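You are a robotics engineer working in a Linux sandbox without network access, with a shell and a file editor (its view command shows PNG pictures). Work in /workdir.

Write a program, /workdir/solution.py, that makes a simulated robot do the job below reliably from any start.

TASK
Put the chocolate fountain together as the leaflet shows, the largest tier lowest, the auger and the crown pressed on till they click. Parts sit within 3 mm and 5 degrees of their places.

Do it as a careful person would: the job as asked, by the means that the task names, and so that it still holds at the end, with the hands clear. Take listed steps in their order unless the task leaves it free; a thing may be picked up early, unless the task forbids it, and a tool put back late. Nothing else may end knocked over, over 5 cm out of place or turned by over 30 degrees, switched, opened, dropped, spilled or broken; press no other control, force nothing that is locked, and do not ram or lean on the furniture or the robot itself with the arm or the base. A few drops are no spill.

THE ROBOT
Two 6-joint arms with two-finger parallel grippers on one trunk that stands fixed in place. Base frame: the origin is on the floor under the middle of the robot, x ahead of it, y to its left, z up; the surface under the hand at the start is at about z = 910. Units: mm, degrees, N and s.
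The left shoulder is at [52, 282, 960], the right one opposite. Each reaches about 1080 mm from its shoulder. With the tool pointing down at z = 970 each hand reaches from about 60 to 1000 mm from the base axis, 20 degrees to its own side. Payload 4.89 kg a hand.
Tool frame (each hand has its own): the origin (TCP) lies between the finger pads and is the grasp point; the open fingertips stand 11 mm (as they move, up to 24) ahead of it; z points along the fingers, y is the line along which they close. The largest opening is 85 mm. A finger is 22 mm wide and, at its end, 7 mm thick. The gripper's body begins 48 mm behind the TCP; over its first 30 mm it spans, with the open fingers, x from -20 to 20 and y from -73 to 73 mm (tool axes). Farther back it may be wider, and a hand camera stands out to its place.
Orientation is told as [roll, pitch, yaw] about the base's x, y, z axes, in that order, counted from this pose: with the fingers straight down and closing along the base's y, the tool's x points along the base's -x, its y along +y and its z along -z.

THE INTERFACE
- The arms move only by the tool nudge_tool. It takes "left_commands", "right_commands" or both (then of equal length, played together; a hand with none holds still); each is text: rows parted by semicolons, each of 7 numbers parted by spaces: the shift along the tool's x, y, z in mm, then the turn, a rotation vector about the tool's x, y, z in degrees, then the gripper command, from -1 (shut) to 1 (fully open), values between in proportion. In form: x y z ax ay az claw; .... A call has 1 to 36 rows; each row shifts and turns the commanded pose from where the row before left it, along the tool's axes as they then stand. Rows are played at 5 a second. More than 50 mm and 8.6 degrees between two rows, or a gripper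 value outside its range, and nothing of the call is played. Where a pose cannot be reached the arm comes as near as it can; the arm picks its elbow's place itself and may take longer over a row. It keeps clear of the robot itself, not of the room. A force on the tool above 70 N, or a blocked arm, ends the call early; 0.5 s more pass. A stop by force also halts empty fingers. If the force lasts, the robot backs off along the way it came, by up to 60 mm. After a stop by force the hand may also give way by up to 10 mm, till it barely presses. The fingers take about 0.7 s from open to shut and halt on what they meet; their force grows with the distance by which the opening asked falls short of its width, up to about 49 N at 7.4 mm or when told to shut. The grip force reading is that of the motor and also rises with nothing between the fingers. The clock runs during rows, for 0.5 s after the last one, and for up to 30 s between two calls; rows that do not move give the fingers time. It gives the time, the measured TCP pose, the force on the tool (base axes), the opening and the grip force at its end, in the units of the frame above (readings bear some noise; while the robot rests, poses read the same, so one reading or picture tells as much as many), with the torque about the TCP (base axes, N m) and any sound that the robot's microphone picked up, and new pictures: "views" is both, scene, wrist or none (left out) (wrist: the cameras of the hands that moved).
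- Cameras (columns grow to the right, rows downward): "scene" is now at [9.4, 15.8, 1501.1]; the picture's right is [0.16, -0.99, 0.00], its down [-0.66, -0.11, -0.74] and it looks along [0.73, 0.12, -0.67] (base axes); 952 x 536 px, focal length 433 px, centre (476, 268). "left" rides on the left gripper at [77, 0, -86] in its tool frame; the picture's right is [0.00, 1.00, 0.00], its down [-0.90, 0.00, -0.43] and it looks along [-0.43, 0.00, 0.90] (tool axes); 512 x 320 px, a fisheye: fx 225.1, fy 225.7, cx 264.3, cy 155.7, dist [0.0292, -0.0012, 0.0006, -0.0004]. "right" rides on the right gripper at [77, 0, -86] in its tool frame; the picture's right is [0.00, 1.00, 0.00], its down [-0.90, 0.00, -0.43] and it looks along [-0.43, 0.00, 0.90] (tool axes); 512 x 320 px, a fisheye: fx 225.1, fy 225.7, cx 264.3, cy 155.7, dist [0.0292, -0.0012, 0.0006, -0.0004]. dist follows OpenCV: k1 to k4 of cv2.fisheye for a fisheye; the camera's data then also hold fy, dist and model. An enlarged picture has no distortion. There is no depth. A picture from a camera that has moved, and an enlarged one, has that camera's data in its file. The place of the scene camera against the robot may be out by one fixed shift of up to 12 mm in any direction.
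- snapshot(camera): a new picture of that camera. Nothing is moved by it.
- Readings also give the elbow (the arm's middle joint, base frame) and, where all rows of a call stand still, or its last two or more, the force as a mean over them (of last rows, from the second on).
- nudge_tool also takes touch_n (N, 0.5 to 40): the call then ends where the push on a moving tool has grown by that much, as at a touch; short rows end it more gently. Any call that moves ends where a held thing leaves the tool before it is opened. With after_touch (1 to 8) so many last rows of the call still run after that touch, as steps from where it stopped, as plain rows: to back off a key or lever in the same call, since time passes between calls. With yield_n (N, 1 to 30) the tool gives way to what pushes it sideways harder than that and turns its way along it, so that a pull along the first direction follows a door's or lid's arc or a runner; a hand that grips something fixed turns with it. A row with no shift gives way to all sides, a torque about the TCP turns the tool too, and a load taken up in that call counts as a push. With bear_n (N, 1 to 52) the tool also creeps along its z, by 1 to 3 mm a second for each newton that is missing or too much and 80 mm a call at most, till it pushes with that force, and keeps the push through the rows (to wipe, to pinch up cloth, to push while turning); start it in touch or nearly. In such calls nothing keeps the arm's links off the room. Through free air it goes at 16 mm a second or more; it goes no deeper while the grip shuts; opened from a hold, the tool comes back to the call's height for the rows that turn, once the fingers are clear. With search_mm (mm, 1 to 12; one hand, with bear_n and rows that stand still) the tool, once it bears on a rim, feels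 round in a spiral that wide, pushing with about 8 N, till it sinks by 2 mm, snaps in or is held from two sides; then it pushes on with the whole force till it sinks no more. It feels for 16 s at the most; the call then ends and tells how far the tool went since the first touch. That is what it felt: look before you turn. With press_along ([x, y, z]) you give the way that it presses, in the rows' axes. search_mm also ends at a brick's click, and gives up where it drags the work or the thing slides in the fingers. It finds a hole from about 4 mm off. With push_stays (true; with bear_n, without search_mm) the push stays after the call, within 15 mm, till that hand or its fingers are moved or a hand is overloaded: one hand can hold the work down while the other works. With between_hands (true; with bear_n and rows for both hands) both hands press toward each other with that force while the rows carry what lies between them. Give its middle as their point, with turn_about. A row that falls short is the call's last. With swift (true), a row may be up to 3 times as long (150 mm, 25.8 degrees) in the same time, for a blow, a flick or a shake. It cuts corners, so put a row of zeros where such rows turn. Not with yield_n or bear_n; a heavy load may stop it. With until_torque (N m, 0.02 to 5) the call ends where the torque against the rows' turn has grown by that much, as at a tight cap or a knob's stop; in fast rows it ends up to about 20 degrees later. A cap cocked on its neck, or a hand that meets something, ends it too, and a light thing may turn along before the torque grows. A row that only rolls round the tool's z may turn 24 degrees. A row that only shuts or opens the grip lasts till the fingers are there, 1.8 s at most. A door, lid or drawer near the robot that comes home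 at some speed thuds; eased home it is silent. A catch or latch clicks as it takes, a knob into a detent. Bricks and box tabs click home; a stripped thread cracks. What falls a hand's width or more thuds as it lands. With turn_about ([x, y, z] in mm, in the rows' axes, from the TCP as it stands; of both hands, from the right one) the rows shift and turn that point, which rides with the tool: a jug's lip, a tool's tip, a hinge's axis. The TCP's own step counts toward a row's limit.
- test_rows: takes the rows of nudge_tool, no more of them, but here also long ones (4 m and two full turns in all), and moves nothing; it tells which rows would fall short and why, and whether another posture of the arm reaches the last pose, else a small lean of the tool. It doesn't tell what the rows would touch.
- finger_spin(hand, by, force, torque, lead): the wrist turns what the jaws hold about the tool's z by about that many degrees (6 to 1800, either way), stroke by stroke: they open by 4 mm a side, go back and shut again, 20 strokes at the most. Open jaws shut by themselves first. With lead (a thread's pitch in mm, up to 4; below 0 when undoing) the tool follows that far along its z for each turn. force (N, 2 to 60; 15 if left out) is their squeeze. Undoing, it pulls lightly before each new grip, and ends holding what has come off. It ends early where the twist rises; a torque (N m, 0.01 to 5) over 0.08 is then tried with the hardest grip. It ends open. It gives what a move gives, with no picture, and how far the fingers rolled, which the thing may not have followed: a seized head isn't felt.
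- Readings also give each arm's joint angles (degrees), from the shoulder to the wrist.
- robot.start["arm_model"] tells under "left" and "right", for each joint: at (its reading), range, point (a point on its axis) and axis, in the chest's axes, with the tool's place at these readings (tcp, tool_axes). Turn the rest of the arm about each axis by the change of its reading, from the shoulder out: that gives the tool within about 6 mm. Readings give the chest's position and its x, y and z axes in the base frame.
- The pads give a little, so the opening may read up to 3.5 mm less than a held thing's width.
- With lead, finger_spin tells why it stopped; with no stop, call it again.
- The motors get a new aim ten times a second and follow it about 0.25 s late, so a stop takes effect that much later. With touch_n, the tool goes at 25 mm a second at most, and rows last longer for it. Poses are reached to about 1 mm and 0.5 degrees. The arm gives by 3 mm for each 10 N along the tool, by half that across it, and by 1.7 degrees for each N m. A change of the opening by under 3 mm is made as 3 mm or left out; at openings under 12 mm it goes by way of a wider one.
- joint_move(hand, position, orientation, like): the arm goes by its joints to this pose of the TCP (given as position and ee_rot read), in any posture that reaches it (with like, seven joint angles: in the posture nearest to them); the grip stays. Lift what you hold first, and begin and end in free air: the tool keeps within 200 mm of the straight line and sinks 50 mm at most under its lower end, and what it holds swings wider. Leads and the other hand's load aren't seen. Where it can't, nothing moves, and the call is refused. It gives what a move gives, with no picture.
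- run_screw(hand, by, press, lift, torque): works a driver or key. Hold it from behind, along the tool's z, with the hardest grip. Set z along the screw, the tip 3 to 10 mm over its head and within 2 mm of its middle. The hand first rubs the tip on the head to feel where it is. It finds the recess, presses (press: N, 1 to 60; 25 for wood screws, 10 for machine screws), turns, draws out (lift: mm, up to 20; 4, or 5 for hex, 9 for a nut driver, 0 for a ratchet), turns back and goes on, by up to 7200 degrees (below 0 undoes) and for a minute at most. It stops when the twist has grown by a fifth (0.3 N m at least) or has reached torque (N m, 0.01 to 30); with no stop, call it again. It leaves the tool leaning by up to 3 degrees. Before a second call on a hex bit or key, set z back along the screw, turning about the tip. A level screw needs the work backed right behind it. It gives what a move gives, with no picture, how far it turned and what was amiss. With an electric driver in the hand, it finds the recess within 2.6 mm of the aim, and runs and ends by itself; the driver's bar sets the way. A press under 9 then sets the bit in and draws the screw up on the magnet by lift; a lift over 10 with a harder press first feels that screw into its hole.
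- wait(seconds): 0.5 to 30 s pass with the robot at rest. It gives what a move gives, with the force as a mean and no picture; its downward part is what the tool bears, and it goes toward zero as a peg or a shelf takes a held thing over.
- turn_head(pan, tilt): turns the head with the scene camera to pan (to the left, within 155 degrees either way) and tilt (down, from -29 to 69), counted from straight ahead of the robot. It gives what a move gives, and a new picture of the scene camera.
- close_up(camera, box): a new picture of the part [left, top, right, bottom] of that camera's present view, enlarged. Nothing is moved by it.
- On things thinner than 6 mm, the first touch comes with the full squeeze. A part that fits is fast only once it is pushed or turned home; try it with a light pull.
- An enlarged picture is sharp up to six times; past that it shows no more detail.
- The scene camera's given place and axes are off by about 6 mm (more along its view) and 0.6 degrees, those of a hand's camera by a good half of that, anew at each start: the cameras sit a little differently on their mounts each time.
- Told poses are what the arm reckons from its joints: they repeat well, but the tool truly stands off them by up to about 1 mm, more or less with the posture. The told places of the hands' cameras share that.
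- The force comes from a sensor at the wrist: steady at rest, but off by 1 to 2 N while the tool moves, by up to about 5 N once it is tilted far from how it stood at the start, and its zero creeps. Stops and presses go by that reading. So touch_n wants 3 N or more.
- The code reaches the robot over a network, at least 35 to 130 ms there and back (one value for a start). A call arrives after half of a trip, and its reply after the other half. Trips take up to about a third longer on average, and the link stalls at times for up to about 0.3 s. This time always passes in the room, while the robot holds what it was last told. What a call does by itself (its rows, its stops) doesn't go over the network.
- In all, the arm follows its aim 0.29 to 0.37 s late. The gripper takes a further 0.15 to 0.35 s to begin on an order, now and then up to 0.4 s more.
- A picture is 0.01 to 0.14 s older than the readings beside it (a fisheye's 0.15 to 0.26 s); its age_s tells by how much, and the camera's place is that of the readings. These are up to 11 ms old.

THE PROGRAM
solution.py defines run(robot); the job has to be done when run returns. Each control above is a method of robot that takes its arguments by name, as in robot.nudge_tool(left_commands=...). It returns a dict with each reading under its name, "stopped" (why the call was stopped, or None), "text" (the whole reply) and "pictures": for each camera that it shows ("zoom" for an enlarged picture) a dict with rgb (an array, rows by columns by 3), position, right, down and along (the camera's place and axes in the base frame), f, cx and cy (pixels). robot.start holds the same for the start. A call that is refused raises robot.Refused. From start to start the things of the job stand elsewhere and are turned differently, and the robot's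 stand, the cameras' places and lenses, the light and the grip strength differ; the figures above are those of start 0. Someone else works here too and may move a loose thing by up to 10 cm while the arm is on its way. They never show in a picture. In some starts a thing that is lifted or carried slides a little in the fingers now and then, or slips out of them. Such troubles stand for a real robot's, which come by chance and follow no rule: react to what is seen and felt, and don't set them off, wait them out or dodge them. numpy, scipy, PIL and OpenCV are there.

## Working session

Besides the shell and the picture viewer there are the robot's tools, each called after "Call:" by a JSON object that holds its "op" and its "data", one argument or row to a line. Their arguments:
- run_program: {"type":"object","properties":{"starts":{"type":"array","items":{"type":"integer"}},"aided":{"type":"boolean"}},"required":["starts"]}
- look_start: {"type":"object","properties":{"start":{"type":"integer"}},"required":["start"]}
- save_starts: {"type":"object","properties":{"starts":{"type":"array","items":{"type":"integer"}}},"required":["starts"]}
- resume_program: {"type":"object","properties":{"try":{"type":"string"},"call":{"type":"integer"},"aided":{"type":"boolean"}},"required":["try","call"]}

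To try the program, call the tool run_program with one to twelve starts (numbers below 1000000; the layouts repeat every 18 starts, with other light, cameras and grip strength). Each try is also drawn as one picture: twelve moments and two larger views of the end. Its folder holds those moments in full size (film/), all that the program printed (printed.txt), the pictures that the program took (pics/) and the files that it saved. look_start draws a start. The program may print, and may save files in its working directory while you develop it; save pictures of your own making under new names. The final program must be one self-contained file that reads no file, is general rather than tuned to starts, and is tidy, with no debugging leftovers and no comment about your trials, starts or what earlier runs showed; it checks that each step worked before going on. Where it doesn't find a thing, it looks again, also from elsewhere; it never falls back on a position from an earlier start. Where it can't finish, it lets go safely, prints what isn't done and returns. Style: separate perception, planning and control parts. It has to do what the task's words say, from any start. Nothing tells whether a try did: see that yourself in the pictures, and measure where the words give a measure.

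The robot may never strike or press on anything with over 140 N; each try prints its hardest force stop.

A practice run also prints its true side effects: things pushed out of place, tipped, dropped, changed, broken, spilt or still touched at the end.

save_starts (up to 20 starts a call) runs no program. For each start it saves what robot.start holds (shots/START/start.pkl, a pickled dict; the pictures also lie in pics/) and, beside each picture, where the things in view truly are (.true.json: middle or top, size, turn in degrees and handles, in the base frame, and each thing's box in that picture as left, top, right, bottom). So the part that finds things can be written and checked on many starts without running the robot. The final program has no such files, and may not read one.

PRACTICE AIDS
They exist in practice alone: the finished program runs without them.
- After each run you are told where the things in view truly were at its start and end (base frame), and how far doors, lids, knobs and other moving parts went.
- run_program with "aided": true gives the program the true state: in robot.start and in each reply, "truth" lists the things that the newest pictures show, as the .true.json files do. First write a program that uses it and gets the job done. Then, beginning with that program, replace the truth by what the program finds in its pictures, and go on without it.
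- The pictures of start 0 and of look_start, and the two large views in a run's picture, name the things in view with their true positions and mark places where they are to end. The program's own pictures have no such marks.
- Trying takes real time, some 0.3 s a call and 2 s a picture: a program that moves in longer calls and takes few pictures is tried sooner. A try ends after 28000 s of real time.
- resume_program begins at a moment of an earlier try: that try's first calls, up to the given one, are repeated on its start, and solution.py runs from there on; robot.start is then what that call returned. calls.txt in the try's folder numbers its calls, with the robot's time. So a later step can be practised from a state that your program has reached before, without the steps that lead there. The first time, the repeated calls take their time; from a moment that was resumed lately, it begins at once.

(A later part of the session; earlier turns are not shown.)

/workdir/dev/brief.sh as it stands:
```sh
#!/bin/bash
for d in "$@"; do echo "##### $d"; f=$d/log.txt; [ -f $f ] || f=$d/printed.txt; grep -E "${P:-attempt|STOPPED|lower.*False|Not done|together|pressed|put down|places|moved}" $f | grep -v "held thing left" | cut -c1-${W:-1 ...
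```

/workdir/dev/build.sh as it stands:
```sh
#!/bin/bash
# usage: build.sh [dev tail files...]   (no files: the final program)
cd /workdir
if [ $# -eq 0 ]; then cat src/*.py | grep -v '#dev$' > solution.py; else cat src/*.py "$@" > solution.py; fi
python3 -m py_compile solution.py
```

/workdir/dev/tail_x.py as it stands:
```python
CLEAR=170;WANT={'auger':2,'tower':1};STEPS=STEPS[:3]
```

```bash
cd /workdir && echo "CLEAR=170;WANT={'bowl':1,'large tier':1,'medium tier':1,'small tier':1,'guide':1,'crown':1}" > dev/tail_x.py && dev/build.sh dev/dbg.py dev/tail_drop.py dev/tail_x.py
```

```text
(no output)
```

Call:
{"op": "run_program", "data": {
  "starts": [2052,2054,2057,2061,2063,2069]
}}

```text
start 2052: the program ran to its end; ended at 953 s after 431 calls; force stops 0; side effects: none; picture: runs/036_start2052/film.png
truly, at the start (base frame, mm): fountain motor base middle [603.0, -236.0, 960.0], turned -90.0 degrees; fountain bowl middle [546.0, -29.0, 941.0], turned -174.0 degrees; fountain tower middle [654.0, 155.0, 1009.0], turned -90.0 degrees; large tier middle [544.0, 163.0, 934.0], turned -90.0 degrees; medium tier middle [512.0, 347.0, 934.0], turned 61.0 degrees; small tier middle [523.0, 485.0, 932.0], turned 147.0 degrees; auger guide middle [703.0, 58.0, 922.0], turned 54.0 degrees; auger middle [654.0, 245.0, 1006.0], turned -90.0 degrees; fountain crown middle [656.0, 317.0, 938.0], turned -34.0 degrees; fountain parts board middle [584.0, 185.0, 922.0], turned -90.0 degrees
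truly, at the end (base frame, mm): fountain motor base middle [603.0, -236.0, 960.0], turned -90.0 degrees; fountain bowl middle [607.0, -237.0, 1002.0], turned 149.0 degrees; fountain tower middle [607.0, -237.0, 1074.0], turned -120.0 degrees; large tier middle [607.0, -237.0, 1055.0], turned -124.0 degrees; medium tier middle [608.0, -236.0, 1091.0], turned 8.0 degrees; small tier middle [607.0, -237.0, 1125.0], turned 83.0 degrees; auger guide middle [607.0, -237.0, 1166.0], turned 14.0 degrees; auger middle [607.0, -236.0, 1085.0], turned -147.0 degrees; fountain crown middle [607.0, -237.0, 1171.0], turned -99.0 degrees; leaflet middle [593.0, -553.0, 1043.0], turned -91.0 degrees
truly, parts that move: baking top drawer slides from 0 (shut) to 355 (open) mm: 0 at the start, 0 to 0 on the way, 0 at the end; kitchen scale tare button slides from 0 (shut) to 2 (open) mm: -0 at the start, -0 to -0 on the way, -0 at the end; mill crank turns from 0 (shut) to 360 (open) degrees: 0 at the start, 0 to 0 on the way, 0 at the end; mixing left drawer slides from 0 (shut) to 355 (open) mm: 0 at the start, 0 to 0 on the way, 0 at the end; press arm turns from -62 (shut) to 0 (open) degrees: -61.8 at the start, -61.8 to -61.8 on the way, -61.8 at the end; baking second drawer slides from 0 (shut) to 355 (open) mm: 0 at the start, 0 to 0 on the way, 0 at the end
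DROP bowl 2 17 [546. -30. 953.]
bowl, attempt 1: dropped on purpose
DROP large tier 1 22 [547.  89. 954.]
large tier, attempt 1: dropped on purpose
DROP medium tier 4 27 [540. 163. 954.]
medium tier, attempt 1: dropped on purpose
DROP small tier 1 28 [532. 401. 952.]
small tier, attempt 1: dropped on purpose
DROP guide 5 23 [560. -21. 957.]
guide, attempt 1: dropped on purpose
crown, attempt 1: the crown is not where it was
DROP crown 9 28 [558.  64. 963.]
crown, attempt 2: dropped on purpose
The fountain is put together.

start 2054: the program ran to its end; ended at 1255 s after 588 calls; force stops 0; side effects: none; picture: runs/036_start2054/film.png
truly, at the start (base frame, mm): fountain motor base middle [644.0, -227.0, 960.0], turned -93.0 degrees; fountain bowl middle [688.0, -36.0, 941.0], turned -90.0 degrees; fountain tower middle [757.0, 130.0, 1009.0], turned -90.0 degrees; large tier middle [647.0, 137.0, 934.0], turned -90.0 degrees; medium tier middle [638.0, 277.0, 934.0], turned -90.0 degrees; small tier middle [585.0, 440.0, 931.0], turned 145.0 degrees; auger guide middle [759.0, 270.0, 928.0], turned -169.0 degrees; auger middle [757.0, 220.0, 1006.0], turned -90.0 degrees; fountain crown middle [719.0, 413.0, 938.0], turned 61.0 degrees; fountain parts board middle [687.0, 159.0, 922.0], turned -90.0 degrees
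truly, at the end (base frame, mm): fountain motor base middle [644.0, -227.0, 960.0], turned -93.0 degrees; fountain bowl middle [647.0, -227.0, 1002.0], turned -110.0 degrees; fountain tower middle [647.0, -228.0, 1074.0], turned -119.0 degrees; large tier middle [647.0, -228.0, 1055.0], turned -156.0 degrees; medium tier middle [647.0, -227.0, 1091.0], turned -127.0 degrees; small tier middle [648.0, -227.0, 1125.0], turned 81.0 degrees; auger guide middle [648.0, -228.0, 1166.0], turned -155.0 degrees; auger middle [648.0, -227.0, 1085.0], turned 97.0 degrees; fountain crown middle [647.0, -228.0, 1171.0], turned -17.0 degrees; leaflet middle [684.0, -554.0, 1043.0], turned -92.0 degrees
truly, parts that move: kitchen scale tare button slides from 0 (shut) to 2 (open) mm: -0 at the start, -0 to -0 on the way, -0 at the end; mixing left drawer slides from 0 (shut) to 355 (open) mm: 0 at the start, 0 to 0 on the way, 0 at the end; baking top drawer slides from 0 (shut) to 355 (open) mm: 0 at the start, 0 to 0 on the way, 0 at the end; mill crank turns from 0 (shut) to 360 (open) degrees: 0 at the start, 0 to 0 on the way, 0 at the end; baking second drawer slides from 0 (shut) to 355 (open) mm: 0 at the start, 0 to 0 on the way, 0 at the end
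DROP bowl 0 11 [687. -45. 961.]
bowl, attempt 1: dropped on purpose
auger, attempt 1: the auger slipped from the fingers
tower, attempt 1: the tower slipped from the fingers
DROP large tier 7 22 [ 651.   59. 1035.]
large tier, attempt 1: dropped on purpose
large tier, attempt 2: the large tier slipped from the fingers
DROP medium tier 0 28 [642. 244. 954.]
medium tier, attempt 1: dropped on purpose
DROP small tier 11 34 [658. 238. 953.]
small tier, attempt 1: dropped on purpose
DROP guide 16 30 [ 649.  -56. 1069.]
guide, attempt 1: dropped on purpose
DROP crown 0 21 [650.  47. 954.]
crown, attempt 1: dropped on purpose
The fountain is put together.

start 2057: the program ran to its end; ended at 890 s after 451 calls; force stops 0; side effects: none; picture: runs/036_start2057/film.png
truly, at the start (base frame, mm): fountain motor base middle [510.0, -374.0, 960.0], turned -92.0 degrees; fountain bowl middle [503.0, -169.0, 941.0], turned -3.0 degrees; fountain tower middle [631.0, -84.0, 1009.0], turned -26.0 degrees; large tier middle [502.0, 35.0, 934.0], turned -89.0 degrees; medium tier middle [492.0, 175.0, 934.0], turned -89.0 degrees; small tier middle [471.0, 314.0, 934.0], turned -165.0 degrees; auger guide middle [588.0, 207.0, 928.0], turned -18.0 degrees; auger middle [611.0, 119.0, 1006.0], turned -89.0 degrees; fountain crown middle [612.0, 303.0, 938.0], turned 73.0 degrees; fountain parts board middle [541.0, 58.0, 922.0], turned -89.0 degrees; bean cup middle [727.0, 340.0, 948.0], turned -180.0 degrees; cream jug middle [760.0, 142.0, 960.0], turned 150.0 degrees
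truly, at the end (base frame, mm): fountain motor base middle [510.0, -374.0, 960.0], turned -92.0 degrees; fountain bowl middle [514.0, -374.0, 1002.0], turned -24.0 degrees; fountain tower middle [514.0, -373.0, 1074.0], turned -42.0 degrees; large tier middle [514.0, -373.0, 1055.0], turned -93.0 degrees; medium tier middle [514.0, -374.0, 1091.0], turned -76.0 degrees; small tier middle [514.0, -373.0, 1125.0], turned 131.0 degrees; auger guide middle [514.0, -374.0, 1166.0], turned -66.0 degrees; auger middle [514.0, -374.0, 1085.0], turned -121.0 degrees; fountain crown middle [514.0, -373.0, 1171.0], turned 27.0 degrees; leaflet middle [522.0, -709.0, 1043.0], turned -87.0 degrees
truly, parts that move: baking top drawer slides from 0 (shut) to 355 (open) mm: 0 at the start, 0 to 0 on the way, 0 at the end; mill crank turns from 0 (shut) to 360 (open) degrees: 0 at the start, 0 to 0 on the way, 0 at the end; kitchen scale tare button slides from 0 (shut) to 2 (open) mm: -0 at the start, -0 to -0 on the way, -0 at the end; press arm turns from -62 (shut) to 0 (open) degrees: -61.8 at the start, -61.8 to -61.8 on the way, -61.8 at the end; mixing left drawer slides from 0 (shut) to 355 (open) mm: 0 at the start, 0 to 0 on the way, 0 at the end; baking second drawer slides from 0 (shut) to 355 (open) mm: 0 at the start, 0 to 0 on the way, 0 at the end; grounds drawer slides from 0 (shut) to 80 (open) mm: 0 at the start, 0 to 0 on the way, 0 at the end
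DROP bowl 1 15 [ 504. -168.  954.]
bowl, attempt 1: dropped on purpose
DROP large tier 6 23 [ 488. -134.  988.]
large tier, attempt 1: dropped on purpose
DROP medium tier 10 24 [ 505. -139. 1016.]
medium tier, attempt 1: dropped on purpose
DROP small tier 6 29 [518.  55. 954.]
small tier, attempt 1: dropped on purpose
guide, attempt 1: the grip on the guide is not as planned
DROP guide 10 26 [497. -49. 999.]
guide, attempt 2: dropped on purpose
DROP crown 15 31 [ 504. -166. 1019.]
crown, attempt 1: dropped on purpose
The fountain is put together.

start 2061: the program ran to its end; ended at 986 s after 483 calls; force stops 0; side effects: none; picture: runs/036_start2061/film.png
truly, at the start (base frame, mm): fountain motor base middle [543.0, -327.0, 960.0], turned -90.0 degrees; fountain bowl middle [524.0, -115.0, 941.0], turned -174.0 degrees; fountain tower middle [593.0, 223.0, 1009.0], turned 134.0 degrees; large tier middle [500.0, 65.0, 934.0], turned -91.0 degrees; medium tier middle [495.0, 205.0, 934.0], turned -91.0 degrees; small tier middle [512.0, 339.0, 934.0], turned -37.0 degrees; auger guide middle [605.0, 373.0, 928.0], turned -93.0 degrees; auger middle [612.0, 145.0, 1006.0], turned -91.0 degrees; fountain crown middle [605.0, 315.0, 938.0], turned -91.0 degrees; fountain parts board middle [541.0, 86.0, 922.0], turned -91.0 degrees; bean cup middle [727.0, 390.0, 948.0], turned -180.0 degrees; cream jug middle [760.0, 192.0, 960.0], turned 150.0 degrees
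truly, at the end (base frame, mm): fountain motor base middle [543.0, -327.0, 960.0], turned -90.0 degrees; fountain bowl middle [546.0, -327.0, 1002.0], turned 164.0 degrees; fountain tower middle [546.0, -327.0, 1074.0], turned 90.0 degrees; large tier middle [546.0, -327.0, 1055.0], turned -152.0 degrees; medium tier middle [546.0, -327.0, 1091.0], turned -161.0 degrees; small tier middle [546.0, -327.0, 1125.0], turned -116.0 degrees; auger guide middle [546.0, -327.0, 1166.0], turned -150.0 degrees; auger middle [547.0, -327.0, 1085.0], turned -132.0 degrees; fountain crown middle [546.0, -327.0, 1171.0], turned -137.0 degrees; leaflet middle [529.0, -655.0, 1043.0], turned -94.0 degrees
truly, parts that move: baking top drawer slides from 0 (shut) to 355 (open) mm: 0 at the start, 0 to 0 on the way, 0 at the end; mill crank turns from 0 (shut) to 360 (open) degrees: 0 at the start, 0 to 0 on the way, 0 at the end; kitchen scale tare button slides from 0 (shut) to 2 (open) mm: -0 at the start, -0 to -0 on the way, -0 at the end; mixing left drawer slides from 0 (shut) to 355 (open) mm: 0 at the start, 0 to 0 on the way, 0 at the end; baking second drawer slides from 0 (shut) to 355 (open) mm: 0 at the start, 0 to 0 on the way, 0 at the end; grounds drawer slides from 0 (shut) to 80 (open) mm: 0 at the start, 0 to 0 on the way, 0 at the end
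DROP bowl 1 13 [ 503. -161.  987.]
bowl, attempt 1: dropped on purpose
bowl, attempt 2: the bowl slipped from the fingers
DROP large tier 0 22 [503.  30. 954.]
large tier, attempt 1: dropped on purpose
DROP medium tier 3 28 [499.  55. 954.]
medium tier, attempt 1: dropped on purpose
DROP small tier 11 27 [478. -95. 953.]
small tier, attempt 1: dropped on purpose
small tier, attempt 2: the small tier slipped from the fingers
DROP guide 0 28 [598. 334. 951.]
guide, attempt 1: dropped on purpose
DROP crown 6 25 [509.  52. 954.]
crown, attempt 1: dropped on purpose
The fountain is put together.

start 2063: the program ran to its end; ended at 976 s after 494 calls; force stops 0; side effects: none; picture: runs/036_start2063/film.png
truly, at the start (base frame, mm): fountain motor base middle [573.0, -378.0, 960.0], turned -90.0 degrees; fountain bowl middle [560.0, -194.0, 941.0], turned 87.0 degrees; fountain tower middle [684.0, -67.0, 1009.0], turned -103.0 degrees; large tier middle [544.0, 13.0, 934.0], turned -90.0 degrees; medium tier middle [557.0, 150.0, 934.0], turned 106.0 degrees; small tier middle [495.0, 336.0, 931.0], turned 20.0 degrees; auger guide middle [702.0, 13.0, 923.0], turned 84.0 degrees; auger middle [654.0, 95.0, 1006.0], turned -90.0 degrees; fountain crown middle [632.0, 303.0, 938.0], turned 83.0 degrees; fountain parts board middle [584.0, 35.0, 922.0], turned -90.0 degrees; cream jug middle [810.0, 142.0, 960.0], turned 150.0 degrees; bean cup middle [777.0, 340.0, 948.0], turned -180.0 degrees; baking top drawer middle [639.0, 110.0, 764.0], slid to 0.0 (shut 0.0, open 355.0)
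truly, at the end (base frame, mm): fountain motor base middle [573.0, -378.0, 960.0], turned -90.0 degrees; fountain bowl middle [577.0, -378.0, 1002.0], turned 63.0 degrees; fountain tower middle [577.0, -378.0, 1074.0], turned -116.0 degrees; large tier middle [577.0, -379.0, 1055.0], turned -134.0 degrees; medium tier middle [577.0, -378.0, 1091.0], turned 52.0 degrees; small tier middle [577.0, -379.0, 1125.0], turned -34.0 degrees; auger guide middle [577.0, -378.0, 1166.0], turned -57.0 degrees; auger middle [578.0, -378.0, 1085.0], turned -127.0 degrees; fountain crown middle [577.0, -378.0, 1171.0], turned 41.0 degrees; leaflet middle [581.0, -718.0, 1043.0], turned -91.0 degrees
truly, parts that move: baking top drawer slides from 0 (shut) to 355 (open) mm: 0 at the start, 0 to 0 on the way, 0 at the end; kitchen scale tare button slides from 0 (shut) to 2 (open) mm: -0 at the start, -0 to -0 on the way, -0 at the end; mixing left drawer slides from 0 (shut) to 355 (open) mm: 0 at the start, 0 to 0 on the way, 0 at the end; baking second drawer slides from 0 (shut) to 355 (open) mm: 0 at the start, 0 to 0 on the way, 0 at the end; grounds drawer slides from 0 (shut) to 80 (open) mm: 0 at the start, 0 to 0 on the way, 0 at the end
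DROP bowl 5 16 [ 542. -199.  981.]
bowl, attempt 1: dropped on purpose
bowl, attempt 2: the bowl slipped from the fingers
DROP large tier 1 22 [552. -49. 953.]
large tier, attempt 1: dropped on purpose
DROP medium tier 0 27 [558. 116. 954.]
medium tier, attempt 1: dropped on purpose
DROP small tier 20 32 [ 550. -203. 1042.]
small tier, attempt 1: dropped on purpose
DROP guide 3 18 [ 585. -139.  964.]
guide, attempt 1: dropped on purpose
DROP crown 3 28 [601. 157. 953.]
crown, attempt 1: dropped on purpose
The fountain is put together.

start 2069: the program ran to its end; ended at 976 s after 441 calls; force stops 0; side effects: none; picture: runs/036_start2069/film.png
truly, at the start (base frame, mm): fountain motor base middle [673.0, -281.0, 960.0], turned -85.0 degrees; fountain bowl middle [701.0, -66.0, 941.0], turned 46.0 degrees; fountain tower middle [762.0, 138.0, 1009.0], turned -16.0 degrees; large tier middle [625.0, 130.0, 934.0], turned -5.0 degrees; medium tier middle [623.0, 258.0, 934.0], turned -89.0 degrees; small tier middle [627.0, 394.0, 934.0], turned 93.0 degrees; auger guide middle [719.0, 310.0, 928.0], turned -57.0 degrees; auger middle [742.0, 201.0, 1006.0], turned -89.0 degrees; fountain crown middle [726.0, 445.0, 934.0], turned 17.0 degrees; fountain parts board middle [673.0, 140.0, 922.0], turned -89.0 degrees
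truly, at the end (base frame, mm): fountain motor base middle [673.0, -281.0, 960.0], turned -85.0 degrees; fountain bowl middle [677.0, -281.0, 1002.0], turned 25.0 degrees; fountain tower middle [677.0, -281.0, 1074.0], turned -46.0 degrees; large tier middle [676.0, -281.0, 1055.0], turned -35.0 degrees; medium tier middle [676.0, -282.0, 1091.0], turned -136.0 degrees; small tier middle [677.0, -281.0, 1125.0], turned 34.0 degrees; auger guide middle [677.0, -281.0, 1166.0], turned -102.0 degrees; auger middle [677.0, -281.0, 1085.0], turned -86.0 degrees; fountain crown middle [677.0, -281.0, 1171.0], turned -131.0 degrees; leaflet middle [682.0, -637.0, 1043.0], turned -89.0 degrees
truly, parts that move: kitchen scale tare button slides from 0 (shut) to 2 (open) mm: -0 at the start, -0 to -0 on the way, -0 at the end; mixing left drawer slides from 0 (shut) to 355 (open) mm: 0 at the start, 0 to 0 on the way, 0 at the end; baking top drawer slides from 0 (shut) to 355 (open) mm: 0 at the start, 0 to 0 on the way, 0 at the end; baking second drawer slides from 0 (shut) to 355 (open) mm: 0 at the start, 0 to 0 on the way, 0 at the end; mill crank turns from 0 (shut) to 360 (open) degrees: 0 at the start, 0 to 0 on the way, 0 at the end; grounds drawer slides from 0 (shut) to 80 (open) mm: 0 at the start, 0 to 0 on the way, 0 at the end
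DROP bowl 0 14 [683. -91. 974.]
bowl, attempt 1: dropped on purpose
DROP large tier 0 23 [625.  93. 954.]
large tier, attempt 1: dropped on purpose
DROP medium tier 6 27 [632.   2. 954.]
medium tier, attempt 1: dropped on purpose
DROP small tier 17 29 [ 642.  -99. 1061.]
small tier, attempt 1: dropped on purpose
DROP guide 13 25 [ 667.  -73. 1075.]
guide, attempt 1: dropped on purpose
DROP crown 0 19 [617.  33. 964.]
crown, attempt 1: dropped on purpose
The fountain is put together.
```

```bash
cd /workdir && P="pressed slowly|touched|STOPPED|not as planned|not where" dev/brief.sh runs/036_*; grep -B12 -A3 "not as planned" runs/036_start2057/log.txt | cut -c1-170; grep -B8 -A8 "not where" runs/036_start2052/log.txt | cut -c1-170
```

```text
##### runs/036_start2052
[337] touched [ 0.11 -0.06 -0.44]
[340] pressed slowly [ 606.  -236.8 1198.6] [ 0.8  0.9 50.4] None
[354] crown, attempt 1: the crown is not where it was
[418] touched [ 0.02  0.55 -0.66]
[420] pressed slowly [ 605.  -236.9 1201. ] [-1.3 -0.7 50.8] None
##### runs/036_start2054
[324] STOPPED stopped in row 12 (right hand): it sank and bears again, or is held from two sides; the commanded pose is now the me
[494] touched [-0.15  0.04 -1.2 ]
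[496] pressed slowly [ 647.  -226.  1198.9] [ 3.2 -0.8 50. ] None
[575] touched [-0.11 -0.17 -0.38]
[577] pressed slowly [ 647.5 -226.2 1201.9] [ 2.5 -0.9 49.1] None
##### runs/036_start2057
[305] guide, attempt 1: the grip on the guide is not as planned
[370] touched [-0.65  0.24 -1.05]
[372] pressed slowly [ 514.7 -371.9 1199. ] [-2.  -1.1 50.5] None
[438] touched [-0.68 -0.43 -0.61]
[440] pressed slowly [ 514.5 -372.1 1201.8] [-1.6 -0.7 52.2] None
##### runs/036_start2061
[338] STOPPED stopped in row 12 (right hand): it sank and bears again, or is held from two sides; the commanded pose is now the me
[401] touched [ 0.07 -0.06 -0.62]
[403] pressed slowly [ 544.8 -327.8 1198.3] [-2.4  0.1 49.5] None
[470] touched [-0.69  0.17 -0.78]
[472] pressed slowly [ 543.9 -327.3 1201.2] [-3.2  0.3 49.2] None
##### runs/036_start2063
[414] touched [-0.01  0.14  0.64]
[417] pressed slowly [ 577.1 -376.9 1199.4] [ 0.3 -1.5 53.5] None
[481] touched [-0.82 -0.06 -0.21]
[483] pressed slowly [ 576.7 -377.2 1202.3] [-0.3 -1.3 50.4] None
##### runs/036_start2069
[346] touched [ 0.14  0.39 -0.23]
[348] pressed slowly [ 676.  -279.5 1198.6] [ 0.3 -1.7 48.7] None
[427] touched [-0.21  0.64 -0.7 ]
[430] pressed slowly [ 675.7 -279.2 1201.7] [ 0.2  0.4 49.2] None
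[285]    own scene [-1.64 -0.39  0.26] 0.75 left [-2.37 -0.31  0.42] 0.61 right [-0.15  0.01  0.22] 0.82
[285] #31 held small tier [ 513.62 -371.14 1197.63] d [-0.28  1.23 -0.07] tilt 0.14 m 0.75 []
[286] corrected [  1.02  -0.95 -15.63] 0.14 left [-0.18  0.32 -0.62] 0.42
[289] lowered [ -0.12   1.05 200.32] [ 0.1 -0.2  1. ]
[294]    own scene [-0.18  0.12  0.12] 0.78 left [ 0.01 -0.03 -0.1 ] 0.74 right [ 2.    0.06 -0.1 ] 0.78
[294] #32 see small tier [ 515.05 -371.68 1110.08] d [0.42 0.42 0.08] tilt 0.03 m 0.78 []
[294] on fountain [ 0.42  0.42 -0.32]
[294] == guide
[299] #33 confirm guide [590.   208.4  916.66] d [ 0.54  2.19 -2.28] tilt 0.05 m 0.44 [0.79 0.06]
[299] own [589.98 208.39 916.69] 0.79
[299]   -> [589.17 207.88 919.  ]
[304] gripped right 0.00 33.20 [-0.2  0.   0.2] [ 0.11 -0.3  -0.35]
[305] guide, attempt 1: the grip on the guide is not as planned
[315] fountain [-1.12  0.79  0.77] 0.32
[315] places [array([536., 285., 928.]), array([702., -77., 928.]), array([ 713., -100.,  919.])]
[319] #34 confirm guide [536.55 286.14 917.07] d [ 0.79  1.67 -1.46] tilt 0.15 m 0.51 [0.81 0.18]
[340] pressed slowly [ 606.  -236.8 1198.6] [ 0.8  0.9 50.4] None
[341] eased [ 606.5 -236.6 1198.7] [ 0.6 -0.5  7.2]
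[347]    own scene [ 0.13 -0.    0.04] 0.63 left [ 0.69 -0.44 -0.25] 0.61 right [ 0.04  0.13 -0.31] 0.71
[347] #41 see guide [ 605.77 -236.61 1156.98] d [-0.72  0.23 -5.02] tilt 0.52 m 0.63 []
[347] on fountain [-0.72  0.23 -0.02]
[347] == crown
[351] #42 confirm crown [649.92 324.97 921.41] d [-4.01  6.89  2.98] tilt 15.22 m 0.10 [0.1 0.1]
[354] #43 confirm crown [653.27 320.9  919.1 ] d [-0.65  2.81  0.67] tilt 10.74 m 0.06 [0.03 0.09]
[354] crown, attempt 1: the crown is not where it was
[362] fountain [-0.34  0.36 -0.49] 0.31
[362] places [array([620., 387., 938.]), array([643., 407., 943.]), array([767., 520., 947.])]
[365] #44 confirm crown [624.13 386.11 917.99] d [ 4.   -0.75 -0.9 ] tilt 0.06 m 0.42 [0.61 0.13]
[365] own [624.09 386.09 918.04] 0.61
[365]   -> [623.27 385.45 919.  ]
[368] #45 confirm crown [623.54 386.08 918.05] d [ 0.27  0.63 -0.95] tilt 0.04 m 0.41 [0.69 0.11]
[368] own [623.58 386.15 918.01] 0.69
[368]   -> [622.78 384.82 919.  ]
```

```bash
cd /workdir && dev/build.sh && cp solution.py /tmp/final_v4.py && cp -r src /tmp/src_v4 && awk 'length>120{print FILENAME": "FNR}' solution.py; grep -nE "say\(|note\(|#dev|_JOB|open\(" solution.py; wc -l solution.py; python3 -m pyflakes solution.py 2>&1 | head
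```

```text
2163 solution.py
python3.13: No module named pyflakes
```

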